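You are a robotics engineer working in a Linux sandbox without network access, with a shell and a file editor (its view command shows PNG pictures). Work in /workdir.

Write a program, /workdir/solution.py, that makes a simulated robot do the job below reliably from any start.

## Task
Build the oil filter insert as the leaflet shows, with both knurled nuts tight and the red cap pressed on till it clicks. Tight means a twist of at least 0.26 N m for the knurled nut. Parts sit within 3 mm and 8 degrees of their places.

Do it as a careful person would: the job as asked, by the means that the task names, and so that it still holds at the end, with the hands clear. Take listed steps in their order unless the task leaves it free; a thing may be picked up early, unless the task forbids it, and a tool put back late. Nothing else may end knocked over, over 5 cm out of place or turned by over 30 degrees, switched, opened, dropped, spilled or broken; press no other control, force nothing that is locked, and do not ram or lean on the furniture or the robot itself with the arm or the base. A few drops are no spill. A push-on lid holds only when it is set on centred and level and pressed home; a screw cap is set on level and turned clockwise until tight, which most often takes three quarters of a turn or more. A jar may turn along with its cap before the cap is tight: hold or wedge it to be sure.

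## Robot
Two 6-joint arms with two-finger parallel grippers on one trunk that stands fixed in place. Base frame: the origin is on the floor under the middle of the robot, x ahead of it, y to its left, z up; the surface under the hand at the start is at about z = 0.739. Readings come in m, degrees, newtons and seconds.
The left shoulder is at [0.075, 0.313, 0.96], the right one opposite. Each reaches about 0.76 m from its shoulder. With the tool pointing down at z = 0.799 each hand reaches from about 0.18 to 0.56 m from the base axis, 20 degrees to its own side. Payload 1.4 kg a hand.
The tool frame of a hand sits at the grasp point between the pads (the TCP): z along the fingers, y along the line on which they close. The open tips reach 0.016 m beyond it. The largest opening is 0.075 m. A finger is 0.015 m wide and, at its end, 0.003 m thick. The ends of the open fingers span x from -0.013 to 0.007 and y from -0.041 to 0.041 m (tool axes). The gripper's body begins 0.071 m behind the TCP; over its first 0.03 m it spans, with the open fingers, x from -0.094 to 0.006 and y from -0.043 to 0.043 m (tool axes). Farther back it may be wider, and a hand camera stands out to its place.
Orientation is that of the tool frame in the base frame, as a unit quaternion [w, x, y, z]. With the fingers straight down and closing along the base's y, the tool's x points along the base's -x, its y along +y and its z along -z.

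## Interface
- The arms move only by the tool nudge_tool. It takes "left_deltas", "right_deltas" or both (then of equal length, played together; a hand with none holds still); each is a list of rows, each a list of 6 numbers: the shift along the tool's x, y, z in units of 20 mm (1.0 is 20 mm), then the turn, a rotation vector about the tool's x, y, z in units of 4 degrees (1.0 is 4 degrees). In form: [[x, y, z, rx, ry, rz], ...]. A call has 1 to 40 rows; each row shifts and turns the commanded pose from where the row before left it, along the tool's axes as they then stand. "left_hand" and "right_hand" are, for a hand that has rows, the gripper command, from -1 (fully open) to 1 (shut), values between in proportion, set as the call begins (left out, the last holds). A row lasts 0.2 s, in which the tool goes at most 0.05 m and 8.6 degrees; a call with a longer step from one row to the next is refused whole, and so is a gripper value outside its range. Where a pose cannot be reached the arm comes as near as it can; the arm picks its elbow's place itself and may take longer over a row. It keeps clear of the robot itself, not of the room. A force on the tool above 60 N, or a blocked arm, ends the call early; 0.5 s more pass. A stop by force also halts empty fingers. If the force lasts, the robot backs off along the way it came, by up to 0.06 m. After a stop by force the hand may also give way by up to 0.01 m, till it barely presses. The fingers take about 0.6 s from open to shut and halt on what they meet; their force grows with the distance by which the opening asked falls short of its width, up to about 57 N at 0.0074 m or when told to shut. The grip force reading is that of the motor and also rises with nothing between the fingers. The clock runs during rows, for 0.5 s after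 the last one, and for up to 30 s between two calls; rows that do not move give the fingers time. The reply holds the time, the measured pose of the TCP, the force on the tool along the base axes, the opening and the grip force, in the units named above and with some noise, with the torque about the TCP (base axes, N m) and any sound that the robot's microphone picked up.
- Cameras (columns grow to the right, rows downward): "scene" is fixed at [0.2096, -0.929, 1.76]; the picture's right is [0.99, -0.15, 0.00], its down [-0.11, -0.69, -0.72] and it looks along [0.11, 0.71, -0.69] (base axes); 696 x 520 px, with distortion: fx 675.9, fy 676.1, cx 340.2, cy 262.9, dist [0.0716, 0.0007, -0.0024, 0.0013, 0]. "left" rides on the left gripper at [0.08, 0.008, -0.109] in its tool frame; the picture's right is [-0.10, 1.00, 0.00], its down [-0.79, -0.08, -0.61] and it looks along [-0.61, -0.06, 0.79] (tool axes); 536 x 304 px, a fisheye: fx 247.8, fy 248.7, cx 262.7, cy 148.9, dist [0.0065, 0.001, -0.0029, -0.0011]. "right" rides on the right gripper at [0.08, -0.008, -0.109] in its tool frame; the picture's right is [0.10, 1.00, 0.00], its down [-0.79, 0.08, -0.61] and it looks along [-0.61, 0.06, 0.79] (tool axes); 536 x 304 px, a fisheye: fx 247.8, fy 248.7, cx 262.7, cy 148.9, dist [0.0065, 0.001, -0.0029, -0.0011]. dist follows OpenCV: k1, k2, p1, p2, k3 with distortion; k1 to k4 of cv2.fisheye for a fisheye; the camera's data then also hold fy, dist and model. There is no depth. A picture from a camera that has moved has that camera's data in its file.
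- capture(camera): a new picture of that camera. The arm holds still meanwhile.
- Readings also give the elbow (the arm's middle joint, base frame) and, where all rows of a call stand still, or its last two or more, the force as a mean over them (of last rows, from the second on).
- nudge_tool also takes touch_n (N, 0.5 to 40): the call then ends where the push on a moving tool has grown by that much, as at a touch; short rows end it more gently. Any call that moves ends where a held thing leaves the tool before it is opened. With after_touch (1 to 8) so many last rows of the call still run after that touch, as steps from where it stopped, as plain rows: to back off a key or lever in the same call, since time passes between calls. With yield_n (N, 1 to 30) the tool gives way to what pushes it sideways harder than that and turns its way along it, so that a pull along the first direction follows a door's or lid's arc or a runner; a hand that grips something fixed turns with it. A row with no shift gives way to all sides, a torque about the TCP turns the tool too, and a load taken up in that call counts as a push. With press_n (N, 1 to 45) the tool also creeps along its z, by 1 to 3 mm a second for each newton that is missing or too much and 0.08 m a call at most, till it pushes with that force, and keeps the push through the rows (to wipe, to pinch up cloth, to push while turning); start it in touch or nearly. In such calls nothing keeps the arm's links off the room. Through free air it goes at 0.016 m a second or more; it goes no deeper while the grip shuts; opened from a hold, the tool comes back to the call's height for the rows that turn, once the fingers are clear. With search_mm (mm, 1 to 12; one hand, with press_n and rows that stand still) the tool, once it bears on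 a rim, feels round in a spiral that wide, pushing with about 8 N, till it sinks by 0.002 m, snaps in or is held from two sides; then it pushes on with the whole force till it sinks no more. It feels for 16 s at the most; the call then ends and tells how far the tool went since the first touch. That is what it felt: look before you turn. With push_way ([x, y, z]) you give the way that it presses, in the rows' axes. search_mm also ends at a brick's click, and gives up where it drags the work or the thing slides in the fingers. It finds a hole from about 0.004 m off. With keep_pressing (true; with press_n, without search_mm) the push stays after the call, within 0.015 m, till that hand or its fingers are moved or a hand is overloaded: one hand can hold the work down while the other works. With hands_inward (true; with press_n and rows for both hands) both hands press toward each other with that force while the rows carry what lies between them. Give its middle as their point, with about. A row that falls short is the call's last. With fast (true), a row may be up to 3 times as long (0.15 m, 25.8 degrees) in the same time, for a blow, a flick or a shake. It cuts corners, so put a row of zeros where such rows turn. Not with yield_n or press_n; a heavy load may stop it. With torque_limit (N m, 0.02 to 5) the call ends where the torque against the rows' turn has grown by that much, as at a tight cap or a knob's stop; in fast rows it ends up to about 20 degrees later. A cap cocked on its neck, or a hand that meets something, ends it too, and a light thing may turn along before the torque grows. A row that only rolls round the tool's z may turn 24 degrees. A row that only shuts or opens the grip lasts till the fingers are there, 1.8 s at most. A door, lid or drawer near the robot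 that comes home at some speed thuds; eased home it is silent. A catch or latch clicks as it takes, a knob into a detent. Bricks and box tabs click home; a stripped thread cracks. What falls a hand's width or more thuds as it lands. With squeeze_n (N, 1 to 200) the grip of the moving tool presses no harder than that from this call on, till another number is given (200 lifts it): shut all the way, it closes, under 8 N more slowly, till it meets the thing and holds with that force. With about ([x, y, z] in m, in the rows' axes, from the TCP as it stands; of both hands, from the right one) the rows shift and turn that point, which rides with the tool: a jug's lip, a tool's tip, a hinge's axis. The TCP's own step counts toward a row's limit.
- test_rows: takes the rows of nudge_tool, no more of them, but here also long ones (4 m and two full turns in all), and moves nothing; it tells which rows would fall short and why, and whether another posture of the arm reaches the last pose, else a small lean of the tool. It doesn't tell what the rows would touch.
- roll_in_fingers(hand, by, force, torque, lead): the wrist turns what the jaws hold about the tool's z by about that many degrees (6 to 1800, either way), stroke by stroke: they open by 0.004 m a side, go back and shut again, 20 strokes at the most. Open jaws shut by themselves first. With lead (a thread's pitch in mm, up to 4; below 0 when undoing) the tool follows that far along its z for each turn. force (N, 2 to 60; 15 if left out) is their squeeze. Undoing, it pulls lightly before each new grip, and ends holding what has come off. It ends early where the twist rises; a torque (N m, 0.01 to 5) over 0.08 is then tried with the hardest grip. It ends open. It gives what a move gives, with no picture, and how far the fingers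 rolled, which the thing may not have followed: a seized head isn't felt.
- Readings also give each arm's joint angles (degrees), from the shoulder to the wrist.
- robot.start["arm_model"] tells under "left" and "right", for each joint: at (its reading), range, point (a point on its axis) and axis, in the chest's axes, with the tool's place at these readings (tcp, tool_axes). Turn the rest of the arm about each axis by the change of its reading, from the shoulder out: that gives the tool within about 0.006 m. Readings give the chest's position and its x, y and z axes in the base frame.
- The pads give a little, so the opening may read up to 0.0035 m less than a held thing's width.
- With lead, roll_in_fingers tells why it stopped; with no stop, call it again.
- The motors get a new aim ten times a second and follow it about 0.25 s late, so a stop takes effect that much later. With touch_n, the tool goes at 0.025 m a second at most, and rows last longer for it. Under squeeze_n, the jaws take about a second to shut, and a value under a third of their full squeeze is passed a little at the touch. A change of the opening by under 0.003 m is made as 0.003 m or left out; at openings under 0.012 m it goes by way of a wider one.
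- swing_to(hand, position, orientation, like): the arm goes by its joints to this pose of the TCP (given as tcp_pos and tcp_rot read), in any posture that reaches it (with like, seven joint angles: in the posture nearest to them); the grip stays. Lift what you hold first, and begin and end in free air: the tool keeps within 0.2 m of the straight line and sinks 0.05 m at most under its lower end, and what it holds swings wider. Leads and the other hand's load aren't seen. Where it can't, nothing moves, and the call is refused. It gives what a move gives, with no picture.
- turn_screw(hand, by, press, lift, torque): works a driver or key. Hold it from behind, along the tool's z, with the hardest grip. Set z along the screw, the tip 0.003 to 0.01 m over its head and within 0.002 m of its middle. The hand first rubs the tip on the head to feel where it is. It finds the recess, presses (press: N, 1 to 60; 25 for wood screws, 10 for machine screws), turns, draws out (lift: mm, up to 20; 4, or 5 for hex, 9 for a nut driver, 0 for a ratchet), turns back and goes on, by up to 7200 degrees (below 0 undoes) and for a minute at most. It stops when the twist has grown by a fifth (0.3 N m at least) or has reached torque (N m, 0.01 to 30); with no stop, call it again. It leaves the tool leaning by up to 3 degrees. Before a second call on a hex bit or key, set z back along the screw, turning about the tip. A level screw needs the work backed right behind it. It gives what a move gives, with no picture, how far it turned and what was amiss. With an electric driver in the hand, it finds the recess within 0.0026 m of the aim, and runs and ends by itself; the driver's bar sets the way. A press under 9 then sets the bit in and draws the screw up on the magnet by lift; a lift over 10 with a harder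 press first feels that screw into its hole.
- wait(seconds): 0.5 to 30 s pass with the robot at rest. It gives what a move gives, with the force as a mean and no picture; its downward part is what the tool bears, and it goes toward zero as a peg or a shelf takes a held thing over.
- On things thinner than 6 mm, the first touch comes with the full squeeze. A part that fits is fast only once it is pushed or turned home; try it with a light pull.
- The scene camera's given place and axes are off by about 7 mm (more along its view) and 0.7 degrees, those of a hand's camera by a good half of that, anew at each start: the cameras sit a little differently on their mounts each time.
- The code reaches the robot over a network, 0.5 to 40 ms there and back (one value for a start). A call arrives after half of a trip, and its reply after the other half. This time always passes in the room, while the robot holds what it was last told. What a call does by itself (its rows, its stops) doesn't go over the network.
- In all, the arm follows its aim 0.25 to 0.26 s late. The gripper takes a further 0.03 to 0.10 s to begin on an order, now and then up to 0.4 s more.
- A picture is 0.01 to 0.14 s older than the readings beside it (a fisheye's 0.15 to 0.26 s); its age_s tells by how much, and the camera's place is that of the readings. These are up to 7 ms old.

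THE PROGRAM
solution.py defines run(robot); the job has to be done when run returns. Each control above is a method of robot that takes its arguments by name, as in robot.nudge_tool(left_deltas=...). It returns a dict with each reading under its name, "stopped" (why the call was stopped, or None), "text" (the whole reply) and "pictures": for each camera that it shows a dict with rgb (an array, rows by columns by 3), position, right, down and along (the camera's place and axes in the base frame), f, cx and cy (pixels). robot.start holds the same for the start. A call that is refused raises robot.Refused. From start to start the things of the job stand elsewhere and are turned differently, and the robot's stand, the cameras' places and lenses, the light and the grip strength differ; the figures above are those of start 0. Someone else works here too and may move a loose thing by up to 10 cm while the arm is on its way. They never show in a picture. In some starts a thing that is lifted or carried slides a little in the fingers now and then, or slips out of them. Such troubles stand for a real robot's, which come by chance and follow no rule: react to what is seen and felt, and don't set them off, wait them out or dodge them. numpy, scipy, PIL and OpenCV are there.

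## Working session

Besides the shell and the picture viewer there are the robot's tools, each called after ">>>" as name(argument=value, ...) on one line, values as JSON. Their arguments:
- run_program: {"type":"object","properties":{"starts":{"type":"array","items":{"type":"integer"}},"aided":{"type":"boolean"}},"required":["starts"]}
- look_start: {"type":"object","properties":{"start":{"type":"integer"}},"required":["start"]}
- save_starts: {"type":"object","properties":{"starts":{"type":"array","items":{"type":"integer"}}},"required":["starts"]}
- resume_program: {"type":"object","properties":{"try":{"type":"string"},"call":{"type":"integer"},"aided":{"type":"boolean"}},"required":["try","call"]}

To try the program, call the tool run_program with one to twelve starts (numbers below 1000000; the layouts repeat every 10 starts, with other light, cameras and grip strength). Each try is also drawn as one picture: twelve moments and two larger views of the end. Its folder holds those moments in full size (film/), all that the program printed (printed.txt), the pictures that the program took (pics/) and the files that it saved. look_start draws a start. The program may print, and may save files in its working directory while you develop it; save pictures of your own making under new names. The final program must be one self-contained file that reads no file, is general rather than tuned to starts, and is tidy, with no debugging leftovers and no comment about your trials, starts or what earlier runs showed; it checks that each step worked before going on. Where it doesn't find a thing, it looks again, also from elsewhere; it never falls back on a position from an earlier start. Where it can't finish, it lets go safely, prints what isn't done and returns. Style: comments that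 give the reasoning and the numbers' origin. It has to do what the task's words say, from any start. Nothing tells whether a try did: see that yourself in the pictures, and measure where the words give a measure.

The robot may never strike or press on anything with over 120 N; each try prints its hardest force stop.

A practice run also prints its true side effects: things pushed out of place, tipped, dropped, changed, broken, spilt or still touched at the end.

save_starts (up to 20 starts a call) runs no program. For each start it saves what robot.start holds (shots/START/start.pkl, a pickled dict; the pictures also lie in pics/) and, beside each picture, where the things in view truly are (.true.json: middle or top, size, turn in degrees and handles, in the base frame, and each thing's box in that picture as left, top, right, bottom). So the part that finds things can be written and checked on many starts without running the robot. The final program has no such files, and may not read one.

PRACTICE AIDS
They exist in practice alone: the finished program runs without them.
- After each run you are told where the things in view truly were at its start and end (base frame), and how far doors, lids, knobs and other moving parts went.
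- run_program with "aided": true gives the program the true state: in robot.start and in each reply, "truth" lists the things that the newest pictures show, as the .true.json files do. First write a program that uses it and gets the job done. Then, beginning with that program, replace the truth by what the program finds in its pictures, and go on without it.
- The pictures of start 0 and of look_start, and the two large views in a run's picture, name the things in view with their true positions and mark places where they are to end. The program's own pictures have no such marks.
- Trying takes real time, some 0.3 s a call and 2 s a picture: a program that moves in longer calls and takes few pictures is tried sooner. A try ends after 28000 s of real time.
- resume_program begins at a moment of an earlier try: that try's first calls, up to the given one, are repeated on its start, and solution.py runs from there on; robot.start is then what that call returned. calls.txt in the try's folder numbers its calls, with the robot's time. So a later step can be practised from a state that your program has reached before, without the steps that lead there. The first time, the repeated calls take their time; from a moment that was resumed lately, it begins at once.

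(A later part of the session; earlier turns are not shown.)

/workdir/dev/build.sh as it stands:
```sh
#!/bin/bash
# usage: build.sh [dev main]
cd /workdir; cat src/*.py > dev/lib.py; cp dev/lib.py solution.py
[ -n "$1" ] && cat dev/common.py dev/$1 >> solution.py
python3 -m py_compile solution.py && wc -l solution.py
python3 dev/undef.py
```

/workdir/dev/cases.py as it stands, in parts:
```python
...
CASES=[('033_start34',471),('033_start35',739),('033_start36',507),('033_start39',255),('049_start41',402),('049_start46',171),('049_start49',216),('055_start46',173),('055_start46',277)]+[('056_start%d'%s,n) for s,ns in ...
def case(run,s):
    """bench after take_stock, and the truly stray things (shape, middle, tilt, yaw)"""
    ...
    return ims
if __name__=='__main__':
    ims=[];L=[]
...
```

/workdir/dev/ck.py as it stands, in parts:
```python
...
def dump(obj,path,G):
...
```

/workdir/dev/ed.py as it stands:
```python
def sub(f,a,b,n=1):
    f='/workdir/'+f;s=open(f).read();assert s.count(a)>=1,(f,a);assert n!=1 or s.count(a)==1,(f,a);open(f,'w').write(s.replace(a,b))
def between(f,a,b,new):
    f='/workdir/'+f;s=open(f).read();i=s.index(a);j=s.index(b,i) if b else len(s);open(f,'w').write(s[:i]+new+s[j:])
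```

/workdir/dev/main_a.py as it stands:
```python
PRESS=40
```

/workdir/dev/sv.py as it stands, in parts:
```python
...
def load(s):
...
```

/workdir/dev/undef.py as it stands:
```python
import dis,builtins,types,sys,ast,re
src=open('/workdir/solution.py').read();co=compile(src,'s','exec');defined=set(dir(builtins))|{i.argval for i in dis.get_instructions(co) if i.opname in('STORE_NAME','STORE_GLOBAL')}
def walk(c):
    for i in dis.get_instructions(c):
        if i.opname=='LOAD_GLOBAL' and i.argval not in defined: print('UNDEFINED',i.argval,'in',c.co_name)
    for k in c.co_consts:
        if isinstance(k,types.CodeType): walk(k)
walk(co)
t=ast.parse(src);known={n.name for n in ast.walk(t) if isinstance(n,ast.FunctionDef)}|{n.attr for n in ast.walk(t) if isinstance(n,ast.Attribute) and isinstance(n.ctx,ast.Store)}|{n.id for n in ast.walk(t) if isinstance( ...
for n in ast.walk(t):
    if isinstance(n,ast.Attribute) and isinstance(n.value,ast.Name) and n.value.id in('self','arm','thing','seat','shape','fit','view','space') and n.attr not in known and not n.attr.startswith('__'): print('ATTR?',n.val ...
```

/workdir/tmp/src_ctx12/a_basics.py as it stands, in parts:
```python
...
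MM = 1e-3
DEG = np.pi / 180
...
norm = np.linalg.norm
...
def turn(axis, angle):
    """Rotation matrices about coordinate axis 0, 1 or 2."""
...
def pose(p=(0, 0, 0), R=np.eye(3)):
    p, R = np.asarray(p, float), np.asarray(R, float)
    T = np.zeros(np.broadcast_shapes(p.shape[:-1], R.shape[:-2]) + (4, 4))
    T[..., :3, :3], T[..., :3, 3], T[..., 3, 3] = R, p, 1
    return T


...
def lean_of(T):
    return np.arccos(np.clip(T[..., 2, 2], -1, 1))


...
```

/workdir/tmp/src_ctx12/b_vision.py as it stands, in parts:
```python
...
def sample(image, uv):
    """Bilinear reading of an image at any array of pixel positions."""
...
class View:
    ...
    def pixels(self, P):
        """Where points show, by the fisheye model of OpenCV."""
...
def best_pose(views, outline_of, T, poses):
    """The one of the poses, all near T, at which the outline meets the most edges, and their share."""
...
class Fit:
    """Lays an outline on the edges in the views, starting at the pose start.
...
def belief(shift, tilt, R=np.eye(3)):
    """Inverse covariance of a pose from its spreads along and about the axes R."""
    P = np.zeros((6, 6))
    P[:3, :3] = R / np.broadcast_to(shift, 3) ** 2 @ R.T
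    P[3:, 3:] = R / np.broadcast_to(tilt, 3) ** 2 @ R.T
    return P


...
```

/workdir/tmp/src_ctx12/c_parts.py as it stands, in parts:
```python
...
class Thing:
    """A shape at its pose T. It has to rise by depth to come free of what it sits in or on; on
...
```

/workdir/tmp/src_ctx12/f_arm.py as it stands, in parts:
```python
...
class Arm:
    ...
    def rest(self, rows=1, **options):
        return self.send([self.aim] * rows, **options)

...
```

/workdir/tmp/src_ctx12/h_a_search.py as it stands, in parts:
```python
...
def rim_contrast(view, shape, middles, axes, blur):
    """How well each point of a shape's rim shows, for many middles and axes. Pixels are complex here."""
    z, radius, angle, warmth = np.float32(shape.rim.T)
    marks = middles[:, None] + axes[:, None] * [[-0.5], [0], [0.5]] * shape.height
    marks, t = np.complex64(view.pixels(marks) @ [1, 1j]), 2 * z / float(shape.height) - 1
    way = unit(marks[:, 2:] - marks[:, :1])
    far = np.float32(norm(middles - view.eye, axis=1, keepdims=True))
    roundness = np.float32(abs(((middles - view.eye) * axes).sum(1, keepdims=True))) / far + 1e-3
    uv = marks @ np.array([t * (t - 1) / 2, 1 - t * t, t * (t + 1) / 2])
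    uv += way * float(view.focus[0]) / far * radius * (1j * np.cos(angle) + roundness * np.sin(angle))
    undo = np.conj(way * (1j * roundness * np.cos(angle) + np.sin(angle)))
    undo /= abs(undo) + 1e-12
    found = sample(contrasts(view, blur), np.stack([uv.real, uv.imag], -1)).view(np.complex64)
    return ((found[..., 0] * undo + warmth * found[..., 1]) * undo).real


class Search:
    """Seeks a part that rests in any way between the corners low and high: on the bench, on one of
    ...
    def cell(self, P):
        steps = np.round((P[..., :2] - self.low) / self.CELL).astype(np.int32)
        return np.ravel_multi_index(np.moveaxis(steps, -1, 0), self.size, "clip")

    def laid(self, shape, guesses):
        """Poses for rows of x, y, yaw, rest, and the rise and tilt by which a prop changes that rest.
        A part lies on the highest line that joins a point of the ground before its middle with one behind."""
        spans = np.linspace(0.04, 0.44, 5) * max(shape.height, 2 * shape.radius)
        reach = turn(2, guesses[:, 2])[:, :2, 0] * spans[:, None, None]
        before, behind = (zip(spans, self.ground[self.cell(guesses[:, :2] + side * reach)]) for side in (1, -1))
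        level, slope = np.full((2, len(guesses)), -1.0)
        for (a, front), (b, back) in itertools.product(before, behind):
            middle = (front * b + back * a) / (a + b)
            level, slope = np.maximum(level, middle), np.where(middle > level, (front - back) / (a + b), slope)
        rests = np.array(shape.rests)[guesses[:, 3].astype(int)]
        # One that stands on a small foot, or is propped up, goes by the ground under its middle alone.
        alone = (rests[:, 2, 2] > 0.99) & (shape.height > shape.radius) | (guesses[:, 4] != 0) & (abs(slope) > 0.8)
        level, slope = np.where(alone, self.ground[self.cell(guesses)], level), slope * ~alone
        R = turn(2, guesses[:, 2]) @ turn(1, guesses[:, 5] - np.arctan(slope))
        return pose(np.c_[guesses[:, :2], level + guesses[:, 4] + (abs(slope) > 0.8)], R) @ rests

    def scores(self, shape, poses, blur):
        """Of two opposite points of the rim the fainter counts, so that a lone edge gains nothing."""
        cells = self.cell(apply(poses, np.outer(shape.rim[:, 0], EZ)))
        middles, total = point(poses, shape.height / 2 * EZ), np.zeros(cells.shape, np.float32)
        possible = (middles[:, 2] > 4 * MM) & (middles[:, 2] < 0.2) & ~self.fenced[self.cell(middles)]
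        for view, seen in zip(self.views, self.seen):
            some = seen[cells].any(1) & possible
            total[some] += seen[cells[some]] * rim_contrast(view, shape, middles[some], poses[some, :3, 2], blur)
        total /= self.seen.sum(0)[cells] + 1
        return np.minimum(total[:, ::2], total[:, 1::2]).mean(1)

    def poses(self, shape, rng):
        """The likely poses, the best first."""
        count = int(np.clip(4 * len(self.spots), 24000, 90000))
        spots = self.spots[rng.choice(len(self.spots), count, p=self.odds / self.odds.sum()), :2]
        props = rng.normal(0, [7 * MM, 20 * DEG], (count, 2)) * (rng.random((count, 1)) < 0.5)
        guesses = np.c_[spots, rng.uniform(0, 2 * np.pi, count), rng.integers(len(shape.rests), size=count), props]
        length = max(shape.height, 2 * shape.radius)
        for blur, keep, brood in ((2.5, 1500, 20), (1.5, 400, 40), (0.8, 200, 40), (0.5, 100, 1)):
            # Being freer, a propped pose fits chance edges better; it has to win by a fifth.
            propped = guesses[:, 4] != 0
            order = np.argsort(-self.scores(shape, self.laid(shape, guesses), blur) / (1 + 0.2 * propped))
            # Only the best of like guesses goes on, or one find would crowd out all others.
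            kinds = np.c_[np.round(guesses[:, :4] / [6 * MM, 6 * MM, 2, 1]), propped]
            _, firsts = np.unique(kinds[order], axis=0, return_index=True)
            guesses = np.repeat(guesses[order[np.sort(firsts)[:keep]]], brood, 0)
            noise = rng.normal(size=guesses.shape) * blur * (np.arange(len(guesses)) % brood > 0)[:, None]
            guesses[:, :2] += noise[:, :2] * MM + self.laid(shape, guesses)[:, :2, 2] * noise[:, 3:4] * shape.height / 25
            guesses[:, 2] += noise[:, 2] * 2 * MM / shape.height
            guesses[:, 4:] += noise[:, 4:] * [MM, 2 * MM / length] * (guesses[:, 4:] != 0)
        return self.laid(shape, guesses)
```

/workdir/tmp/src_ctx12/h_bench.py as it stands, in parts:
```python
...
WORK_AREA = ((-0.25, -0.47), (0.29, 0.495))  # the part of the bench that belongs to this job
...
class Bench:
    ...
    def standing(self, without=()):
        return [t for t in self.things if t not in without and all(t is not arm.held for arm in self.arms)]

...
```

```bash
cd /workdir/dev; cat > e1.py <<'E'
from ed import *
between('src/h_a_search.py','    def laid(self','    def scores(','''    def laid(self, shape, rest, guesses):
        """Poses for rows of x, y, yaw, and the rise and tilt by which a prop changes the rest. A part
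        lies on the highest line that joins a point of the ground before its middle with one behind."""
        spans = np.linspace(0.04, 0.44, 5) * max(shape.height, 2 * shape.radius)
        reach = turn(2, guesses[:, 2])[:, :2, 0] * spans[:, None, None]
        before, behind = (zip(spans, self.ground[self.cell(guesses[:, :2] + side * reach)]) for side in (1, -1))
        level, slope = np.full((2, len(guesses)), -1.0)
        for (a, front), (b, back) in itertools.product(before, behind):
            middle = (front * b + back * a) / (a + b)
            level, slope = np.maximum(level, middle), np.where(middle > level, (front - back) / (a + b), slope)
        # One that stands on a small foot, or is propped up, goes by the ground under its middle alone.
        alone = (rest[2, 2] > 0.99 and shape.height > shape.radius) | (guesses[:, 3] != 0) & (abs(slope) > 0.8)
        level, slope = np.where(alone, self.ground[self.cell(guesses)], level), slope * ~alone
        R = turn(2, guesses[:, 2]) @ turn(1, guesses[:, 4] - np.arctan(slope))
        return pose(np.c_[guesses[:, :2], level + guesses[:, 3] + (abs(slope) > 0.8)], R) @ rest

''')
between('src/h_a_search.py','    def poses(self',None,'''    def poses(self, shape, rest, propped, rng):
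        """The likely poses for one way of resting, and their scores."""
        count = int(np.clip(2 * len(self.spots), 8000, 45000))
        spots = self.spots[rng.choice(len(self.spots), count, p=self.odds / self.odds.sum()), :2]
        guesses = np.c_[spots, rng.uniform(0, 2 * np.pi, count), rng.normal(0, [7 * MM, 20 * DEG], (count, 2)) * propped]
        steps = MM * np.array([1, 1, 2 / shape.height, propped, 2 * propped / max(shape.height, 2 * shape.radius)])
        for blur, keep, brood, apart in ((2.5, 600, 20, 6), (1.5, 150, 40, 6), (0.8, 60, 40, 6), (0.5, 8, 1, 30)):
            poses = self.laid(shape, rest, guesses)
            scores = self.scores(shape, poses, blur)
            order = np.argsort(-scores)
            # Only the best of like guesses goes on, or one find would crowd out all others.
            _, firsts = np.unique(np.round(guesses[order, :3] / [apart * MM, apart * MM, 2]), axis=0, return_index=True)
            best = np.repeat(order[np.sort(firsts)[:keep]], brood)
            noise = rng.normal(size=(len(best), 6)) * blur * (np.arange(len(best)) % brood > 0)[:, None]
            guesses = guesses[best] + noise[:, :5] * steps
            guesses[:, :2] += poses[best, :2, 2] * noise[:, 5:] * shape.height / 25
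        return zip(poses[best], scores[best])
''')
sub('src/h_a_search.py','''    return ((found[..., 0] * undo + warmth * found[..., 1]) * undo).real''','''    warmth = warmth * ((warmth > 0) | (axes[:, 2:] < 0.9))  # upright steel mirrors the wood
    return ((found[..., 0] * undo + warmth * found[..., 1]) * undo).real''')
E
python3 e1.py; cat sv.py | head -40; cat ck.py | head -30
```

```text
import os;os.environ['OMP_NUM_THREADS']='1'
import lib,time,pickle
from lib import *
from mont import mont
np.set_printoptions(precision=2,suppress=True,linewidth=200)
SC=np.r_[[1e3]*3,[1/DEG]*3]
def load(s):
    d=pickle.load(open(f'/workdir/runs/009_start{s}/survey.pkl','rb'))
    V=[View(*v) for v in d['views']];M=[]
    for m in d['models']:
        a=ArmModel.__new__(ArmModel);a.__dict__=m;M.append(a)
    F=[np.array([.06,.3,.96]),np.array([.06,-.3,.96])];a,b=M[0].stand[:3,3],M[1].stand[:3,3]
    yaw=np.arctan2(*(a-b)[[1,0]])-np.pi/2;W=upright((a+b)/2,yaw)@pose(-(F[0]+F[1])/2)
    if os.path.exists('/workdir/tmp/W.pkl'): W=pickle.load(open('/workdir/tmp/W.pkl','rb'))[s];yaw=yaw_of(W)
    tr=[(t['name'],point(W,t['centre']),t.get('yaw',0)*DEG+yaw) for t in d['truth']]
    return V,M,W,tr,d
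def draw(v,outline,s=3,box=None,col=(0,255,0),gam=1):
    uv=v.pixels(outline[:,:3]);c=uv.mean(0) if len(uv) else v.size/2
    w,h=box if box else (int(np.ptp(uv[:,0]))+24,int(np.ptp(uv[:,1]))+24)
    A=np.array([[s,0,(w/2-c[0])*s],[0,s,(h/2-c[1])*s]])
    im=cv2.warpAffine(((v.picture['rgb'][...,::-1]/255.)**gam*255).astype(np.uint8),A,(int(w*s),int(h*s)),flags=cv2.INTER_CUBIC)
    for u in uv@A[:,:2].T+A[:,2]: cv2.circle(im,tuple((u*8).round().astype(int).tolist()),6,col,-1,cv2.LINE_AA,3)
    return im
def side(v,c,w,lo,hi,s=4,axis=EZ,gam=.7,marks=True):
    """picture laid on the upright plane through c facing the camera; s px per mm"""
    x=unit(np.cross(c-v.eye,axis));us=np.arange(-w,w,1/s)*MM;zs=np.arange(hi,lo,-1/s)*MM
    P=c+us[None,:,None]*x+zs[:,None,None]*axis
    im=cv2.remap(((v.picture['rgb'][...,::-1]/255.)**gam*255).astype(np.uint8),v.pixels(P).astype(np.float32),None,cv2.INTER_CUBIC)
    for z in range(int(np.ceil(lo/10))*10,int(hi),10):
        y=int((hi-z)*s);cv2.line(im,(0,y),(8,y),(0,255,255));cv2.putText(im,str(z),(9,y+4),0,.35,(0,255,255))
    e=v.eye-c-axis*(lo+hi)/2e3;cv2.putText(im,'d%d e%d'%(norm(e)*1e3,np.arcsin(e@axis/norm(e))/DEG),(40,12),0,.4,(255,255,0));return im
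import ck
def bench(s,cls=None,path=None):
    cls=cls or Bench;b=cls.__new__(cls);b.__dict__=ck.load(path or f'/workdir/tmp/ck{s}.pkl',vars(lib));return b
def world_of(SH):
    P=[t['centre'] for x in SH[len(SH)//3:] for t in x['truth'] or [] if 'filter c' in t['name'] and not t.get('tilt')]
    B=[t['centre'] for x in SH[6:] for t in x['truth'] or [] if 'bronze bush' in t['name']];c=np.median(B,0)
    P=np.unique(P,axis=0);P=P[abs(norm((P-c)[:,:2],axis=1)-.06)<.003];P=P[abs(P[:,2]-c[2]-.05)<.002];a=np.arctan2(*(P-c)[:,[1,0]].T)
    yaw=np.angle(np.exp(10j*(a-np.pi/2)).mean())/10;k=np.round((a-np.pi/2-yaw)/(36*DEG)).astype(int)%10
    o=(P[:,:2]-STATIONS[k]@turn(2,yaw)[:2,:2].T).mean(0);return inv(upright([*o,P[:,2].mean()-.0875],yaw))
"""checkpoints: pickle the job without robot; classes and shapes by name"""
import pickle,io
def dump(obj,path,G):
    names={id(v):k for k,v in G.items() if (isinstance(v,type) and v.__module__==G['Thing'].__module__) or isinstance(v,G['Shape'])}
    class P(pickle.Pickler):
        def persistent_id(s,o):
            if id(o) in names: return names[id(o)]
            if type(o).__name__ in('Rec','Fake'): return '@robot'
        def reducer_override(s,o):
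            if isinstance(o,G['View']): return (G['View'],(o.picture,o.T,o.blockers))
            return NotImplemented
    f=open(path,'wb') if isinstance(path,str) else path;P(f,4).dump(obj);f.flush()
def load(path,G,robot=None):
    class U(pickle.Unpickler):
        def persistent_load(s,k): return robot if k=='@robot' else G[k]
    import os
    if path.endswith('shots.pkl') and not os.path.exists(path):
        f=open(path[:-3]+'bin','rb');S=[]
        try:
            while 1: S.append(U(f).load())
        except EOFError: pass
        L=path.replace('shots','log');return dict(shots=S,log=pickle.load(open(L,'rb')) if os.path.exists(L) else [])
    return U(open(path,'rb')).load()
```

```bash
cd /workdir/dev; cat > t83.py <<'E'
from cases import *
import sys
def weigh(self, thing, views, propped):
    shape, columns = thing.shape, self.columns()
    def outline(view, T):
        edges = shape.outline(view, T, columns)
        return edges[sample(view.novel, view.pixels(edges[:, :3])) > 0]
    views = sorted(views, key=lambda view: -len(outline(view, thing.T)) / norm(view.eye - thing.middle) ** 2)[:4]
    spins = thing.T @ pose(R=turn(2, np.arange(0, shape.period + 1e-6, DEG)))
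    start, _ = best_pose(views, outline, thing.T, spins)
    prior = belief(2 * MM, [2 * DEG+6*DEG*propped]*2+[ 2 * DEG if shape.period else 1e-4], start[:3, :3])
    T = Fit(views, outline, start, prior, windows=(4, 3, 2)).T
    fits = [Fit([view], outline, T, 16 * prior, windows=(2, 1.5)) for view in views]
    return np.average([fit.support for fit in fits], weights=[fit.count + 1 for fit in fits]), sum(f.count for f in fits),Thing(shape, T)
def prep(self,views,low,high):
    for view in views:
        edges = np.vstack([t.shape.outline(view, t.T, self.columns([t])) for t in self.standing()])
        dashes = view.pixels(edges[:, None, :3] + edges[:, None, 3:6] * [[-2.5 * MM], [2.5 * MM]])
        view.novel = cv2.polylines(np.ones(view.size[::-1], np.uint8), np.int32(dashes.round()), False, 0, 2)
    posts = np.vstack([t.shape.posts(t.T) for t in self.standing()])
    return Search(views, low, high, posts, self.fences, self.columns())
if __name__=='__main__':
  for k in map(int,sys.argv[1:]):
    b,odd=case(*CASES[k])
    for shape in {x[0] for x in odd}:
        C=[x for x in odd if x[0] is shape]
        t0=time.time();S=prep(b,b.views,*WORK_AREA)
        P=[(T,s,p) for rest in shape.rests for p in (0,1) for T,s in S.poses(shape,rest,p,b.rng)];t1=time.time()
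        R=[]
        for T,s,p in P:
            sup,n,th=weigh(b,Thing(shape,T),b.views,p);R.append((s,sup,n,p,min(norm(th.middle-x[1]) for x in C)*1e3,lean_of(th.T)/DEG,*th.middle))
        pickle.dump((R,[x[2] for x in C]),open('../tmp/R_%d_%s.pkl'%(k,shape.name),'wb'))
        R.sort(key=lambda r:-(r[0]+r[1]-.1*r[3]));keep=[]
        for r in R:
            if all(norm(np.subtract(r[6:],o[6:]))>.03 for o in keep): keep.append(r)
        print(k,shape.name,*[x[2] for x in C],'|',*['%.0f+%.0f%s@%.0f/%.0f'%(r[0]*100,r[1]*100,'p'*r[3],r[4],r[5]) for r in keep[:4]],'%.0f+%.0fs'%(t1-t0,time.time()-t1),flush=True)
E
python3 t83.py $(seq 0 2 26) > ../tmp/a.txt & python3 t83.py $(seq 1 2 26) > ../tmp/b.txt; wait; cat ../tmp/a.txt ../tmp/b.txt | sort -n
```

```text
Traceback (most recent call last):
  File "/workdir/dev/t83.py", line 28, in <module>
    P=[(T,s,p) for rest in shape.rests for p in (0,1) for T,s in S.poses(shape,rest,p,b.rng)];t1=time.time()
                                                                 ~~~~~~~^^^^^^^^^^^^^^^^^^^^
TypeError: Search.poses() takes 3 positional arguments but 5 were given
Traceback (most recent call last):
  File "/workdir/dev/t83.py", line 28, in <module>
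    P=[(T,s,p) for rest in shape.rests for p in (0,1) for T,s in S.poses(shape,rest,p,b.rng)];t1=time.time()
                                                                 ~~~~~~~^^^^^^^^^^^^^^^^^^^^
TypeError: Search.poses() takes 3 positional arguments but 5 were given
```

```bash
cd /workdir/dev; ./build.sh main_a.py; python3 t83.py $(seq 0 2 26) > ../tmp/a.txt & python3 t83.py $(seq 1 2 26) > ../tmp/b.txt; wait; cat ../tmp/a.txt ../tmp/b.txt | sort -n
```

```text
2192 solution.py
ATTR? fit any 1689
0 bush 0 | 67+88@0/1 48+48@469/97 14+3s
0 shaft 92 | 52+52@4/91 40+60p@817/38 40+51p@845/59 35+36p@49/34 8+2s
1 bush 68 | 43+56@4/76 47+40@484/84 41+45@493/10 48+37p@464/19 13+3s
1 candle 90 90 | 66+72@6/90 44+44@65/90 42+45p@516/34 36+47p@532/50 8+2s
1 cap 0 | 61+99p@78/169 58+64p@206/37 58+56p@114/133 38+64@158/146 11+2s
1 shaft 92 | 60+50@4/94 51+49@33/92 38+47p@474/48 36+44p@468/34 8+2s
1 top plate 173 | 20+48@17/7 12+18p@164/48 4+1s
2 bush 68 | 71+75@3/68 34+55@379/16 38+45@376/84 23+21@562/4 14+3s
3 bush 68 | 62+77@0/69 67+46@515/105 48+37p@501/144 16+34@233/174 14+3s
3 shaft 92 | 45+60@25/93 46+51@6/89 35+57p@60/55 30+52p@32/56 9+2s
4 candle 90 | 78+64@6/91 29+41p@35/47 26+41p@563/42 27+40p@366/47 9+2s
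5 bush 90 | 66+70@4/90 61+45@497/101 66+44p@517/119 63+35p@485/51 14+3s
6 bush 25 | 72+84p@1/24 32+24@310/7 14+3s
7 bush 90 | 76+52p@460/152 72+48p@8/44 51+44@471/106 57+40p@434/38 14+3s
8 shaft 92 | 39+59@2/94 47+49p@710/61 32+50p@448/101 26+43@284/93 8+2s
9 candle 0 | 43+88@3/0 55+50p@685/68 38+38p@659/38 28+40p@188/57 8+2s
10 top plate 10 | 21+92@1/10 14+39p@219/62 13+34p@190/62 5+1s
11 shaft 0 | 53+61p@497/38 24+78@2/0 34+62p@234/51 35+58p@536/65 8+2s
12 candle 102 | 47+77p@4/102 54+53p@208/110 37+48p@236/49 41+40p@196/40 8+2s
13 cap 0 | 66+95@3/179 86+69p@478/142 11+2s
14 bush 76 | 41+72@5/76 31+49@520/73 37+34@489/68 39+30p@292/130 14+3s
15 shaft 0 | 24+82@5/0 44+47p@733/115 40+46p@364/46 29+43@338/90 9+2s
16 candle 0 | 36+82@5/0 29+52p@234/131 32+47p@41/178 26+37@171/88 8+2s
17 gear 138 | 28+34p@498/34 26+29p@276/41 14+24@367/40 11+25@300/2 5+1s
18 cap 0 | 64+96@1/1 61+99p@227/178 68+83p@303/45 72+61p@481/112 10+2s
19 bush 68 | 83+72@11/69 81+45p@311/41 13+3s
20 candle 0 90 0 0 | 89+66@18/90 39+55p@40/45 12+27@316/9 14+20@193/3 8+2s
21 bush 68 | 62+69p@4/68 54+53p@505/122 40+49@508/69 13+3s
22 bush 90 | 79+79@3/89 62+53@603/14 46+42p@595/156 14+3s
23 shaft 0 | 19+75@3/0 36+61p@744/117 34+55p@316/49 37+52p@486/136 8+2s
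24 bush 0 | 73+88@1/0 14+3s
25 bush 25 | 37+56@505/68 53+49p@510/44 32+53@456/64 30+41p@127/138 13+3s
25 shaft 29 | 42+56p@444/64 33+52p@424/50 33+52p@396/39 25+42@162/93 8+2s
```

```bash
cd /workdir/dev; cat > t84.py <<'E'
import pickle,glob,numpy as np
D={f[9:-4]:pickle.load(open(f,'rb')) for f in glob.glob('../tmp/R_*.pkl')}
for ws in (0,.3,.5,1):
  for wp in (.05,.1,.2):
    out=[]
    for k,(R,tilts) in sorted(D.items()):
        R=sorted(R,key=lambda r:-(ws*r[0]+r[1]*r[2]/(r[2]+15)-wp*r[3]));keep=[]
        for r in R:
            if all(np.linalg.norm(np.subtract(r[6:],o[6:]))>.03 for o in keep): keep.append(r)
        rank=next((i for i,r in enumerate(keep) if r[4]<27),9)
        if rank: out.append('%s:%d'%(k,rank))
        elif min(abs(keep[0][5]-t) for t in tilts)>12: out.append('(%s)'%k)
    print(ws,wp,*out)
for k in ('1_cap','18_cap','13_cap'):
    for r in sorted(D[k][0],key=lambda r:-r[1])[:7]: print(k,np.round(r,3))
E
python3 t84.py
```

```text
0 0.05 0_shaft:1 (13_cap) 17_gear:9 (18_cap) 1_cap:9 (1_top plate) 25_bush:9 25_shaft:9 (7_bush)
0 0.1 (13_cap) 17_gear:9 (18_cap) 1_cap:9 (1_top plate) 25_bush:9 25_shaft:9 (7_bush)
0 0.2 (13_cap) 17_gear:9 (18_cap) 1_cap:9 (1_top plate) 25_bush:9 25_shaft:9 (7_bush)
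0.3 0.05 (13_cap) 17_gear:9 1_cap:9 (1_top plate) 25_bush:9 25_shaft:9 7_bush:1
0.3 0.1 (13_cap) 17_gear:9 1_cap:9 (1_top plate) 25_bush:9 25_shaft:9 7_bush:1
0.3 0.2 (13_cap) 17_gear:9 1_cap:9 (1_top plate) 25_bush:9 25_shaft:9 7_bush:1
0.5 0.05 (13_cap) 17_gear:9 1_cap:9 (1_top plate) 25_bush:9 25_shaft:9 7_bush:1
0.5 0.1 (13_cap) 17_gear:9 1_cap:9 (1_top plate) 25_bush:9 25_shaft:9 7_bush:1
0.5 0.2 (13_cap) 17_gear:9 1_cap:9 (1_top plate) 25_bush:9 25_shaft:9 7_bush:1
1 0.05 11_shaft:1 (13_cap) (14_bush) 17_gear:9 (1_bush) 1_cap:9 (1_top plate) 25_bush:9 25_shaft:9 7_bush:1
1 0.1 11_shaft:1 (13_cap) 17_gear:9 1_cap:9 (1_top plate) 25_bush:9 25_shaft:9 7_bush:1
1 0.2 (13_cap) 17_gear:9 1_cap:9 (1_top plate) 25_bush:9 25_shaft:9 7_bush:1
1_cap [ 6.07000e-01  9.91000e-01  4.60000e+01  1.00000e+00  7.79610e+01
  1.68996e+02 -1.03000e-01  2.01000e-01  1.40000e-02]
1_cap [ 5.9400e-01  9.9100e-01  4.6000e+01  1.0000e+00  7.8834e+01  1.4601e+01
 -1.0200e-01  2.0100e-01  1.6000e-02]
1_cap [ 5.9000e-01  9.9100e-01  4.1000e+01  1.0000e+00  7.8518e+01  9.3040e+00
 -1.0300e-01  2.0200e-01  1.6000e-02]
1_cap [ 5.4800e-01  9.9100e-01  5.7000e+01  1.0000e+00  7.7511e+01  1.6582e+01
 -1.0300e-01  2.0000e-01  1.7000e-02]
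1_cap [ 5.54000e-01  9.90000e-01  6.50000e+01  1.00000e+00  7.99720e+01
  1.59702e+02 -1.03000e-01  2.04000e-01  1.60000e-02]
1_cap [ 5.23000e-01  9.89000e-01  3.30000e+01  1.00000e+00  7.87130e+01
  1.75903e+02 -1.03000e-01  2.02000e-01  1.40000e-02]
1_cap [ 5.3700e-01  6.8100e-01  1.1900e+02  1.0000e+00  8.1011e+01  1.3714e+02
 -1.0400e-01  2.0500e-01  2.1000e-02]
18_cap [ 6.02000e-01  9.94000e-01  1.20000e+02  1.00000e+00  2.27063e+02
  1.77107e+02 -1.40000e-02 -1.59000e-01  1.70000e-02]
18_cap [ 6.09000e-01  9.93000e-01  1.20000e+02  1.00000e+00  2.26864e+02
  1.77729e+02 -1.40000e-02 -1.59000e-01  1.70000e-02]
18_cap [ 6.28e-01  9.66e-01  1.58e+02  1.00e+00  5.58e-01  8.39e-01 -1.00e-02
 -7.00e-03  1.85e-01]
18_cap [ 6.09e-01  9.66e-01  1.58e+02  1.00e+00  5.59e-01  7.95e-01 -1.00e-02
 -7.00e-03  1.85e-01]
18_cap [ 6.55e-01  9.66e-01  1.59e+02  1.00e+00  5.55e-01  8.30e-01 -1.00e-02
 -7.00e-03  1.85e-01]
18_cap [ 6.30e-01  9.65e-01  1.57e+02  1.00e+00  5.61e-01  7.77e-01 -1.00e-02
 -7.00e-03  1.85e-01]
18_cap [ 3.95000e-01  9.60000e-01  1.69000e+02  0.00000e+00  1.44000e+00
  1.79721e+02 -1.00000e-02 -7.00000e-03  1.83000e-01]
13_cap [5.400e-01 9.660e-01 1.060e+02 0.000e+00 1.262e+00 6.470e-01 5.900e-02
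 3.000e-03 1.540e-01]
13_cap [5.380e-01 9.660e-01 1.060e+02 0.000e+00 1.245e+00 5.560e-01 5.900e-02
 3.000e-03 1.540e-01]
13_cap [6.25000e-01 9.62000e-01 1.38000e+02 0.00000e+00 2.55800e+00 1.78332e+02
 5.90000e-02 3.00000e-03 1.52000e-01]
13_cap [6.24000e-01 9.55000e-01 1.39000e+02 0.00000e+00 2.56400e+00 1.78615e+02
 5.90000e-02 3.00000e-03 1.52000e-01]
13_cap [6.3500e-01 9.5500e-01 1.3700e+02 0.0000e+00 2.5470e+00 1.7837e+02
 5.9000e-02 3.0000e-03 1.5200e-01]
13_cap [6.62000e-01 9.54000e-01 1.36000e+02 0.00000e+00 2.60800e+00 1.78743e+02
 5.90000e-02 3.00000e-03 1.52000e-01]
13_cap [5.360e-01 9.470e-01 1.050e+02 0.000e+00 1.294e+00 7.500e-01 5.900e-02
 3.000e-03 1.540e-01]
```

```bash
cd /workdir/dev; cat > t85.py <<'E'
import pickle,glob
for f in sorted(glob.glob('../runs/0[2-5]*/log.pkl')):
    try: log=pickle.load(open(f,'rb'))
    except Exception as e: continue
    L=[(n,t.get('tilt')) for n,k,a,r in log for t in r.get('truth') or [] if t['name'].split()[-1]=='cap' and 'red' in t['name'] and (t.get('tilt') or 0)>40]
    if L: print(f,L[0],L[-1],len(L))
print({t['name'] for n,k,a,r in log for t in r.get('truth') or []})
E
python3 t85.py
```

```text
{'gear wheel', 'filter candle', 'bronze bush', 'retaining cap', 'drive shaft', 'knurled nut', 'top plate', 'distance tube'}
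```

```bash
cd /workdir/dev; sed -i "s/ and 'red' in t\['name'\]/ and 'retaining' in t['name']/" t85.py; python3 t85.py; cat show.py
```

```text
../runs/056_start52/log.pkl (1065, 74) (1097, 90) 33
../runs/056_start54/log.pkl (1167, 90) (1199, 90) 33
../runs/056_start59/log.pkl (755, 77) (861, 86) 94
{'gear wheel', 'distance tube', 'top plate', 'bronze bush', 'drive shaft', 'retaining cap', 'knurled nut', 'filter candle'}
"""show.py run n1 n2 ... : shots with overlays"""
from sv import *
import sys
d=ck.load('../runs/%s/shots.pkl'%sys.argv[1],vars(lib));ims=[];L=[]
print([s['n'] for s in d['shots']])
for s in d['shots']:
    if str(s['n']) in sys.argv[2:]:
        v=s['view'];v.T=s['T0'];TH=s['things']
        out=[sh.outline(v,T,np.vstack([a.columns(shifted(b,-2*MM*EZ),MM) for a,b in TH if b is not T and not (sh is BASE and a is BASE_FOOT)])) for sh,T in TH]
        im=cv2.resize(((v.picture['rgb'][...,::-1]/255.)**.7*255).astype(np.uint8),None,fx=1.8,fy=1.8,interpolation=cv2.INTER_CUBIC)
        for u in (v.pixels(np.vstack(out)[:,:3])+.5)*1.8-.5: cv2.circle(im,tuple((u*8).round().astype(int).tolist()),5,(0,255,0),-1,cv2.LINE_AA,3)
        ims.append(im);L.append(s['n'])
        if os.environ.get('TR'): print(s['n'],[(t['name'],t['centre'],t.get('yaw'),{k:x for k,x in t.items() if k not in('name','centre','yaw','box','size')}) for t in s['truth'] or [] if any(k in t['name'] for k in os.environ['TR'].split(','))])
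if ims: mont(ims,'../tmp/m.png',2,labels=L)
```

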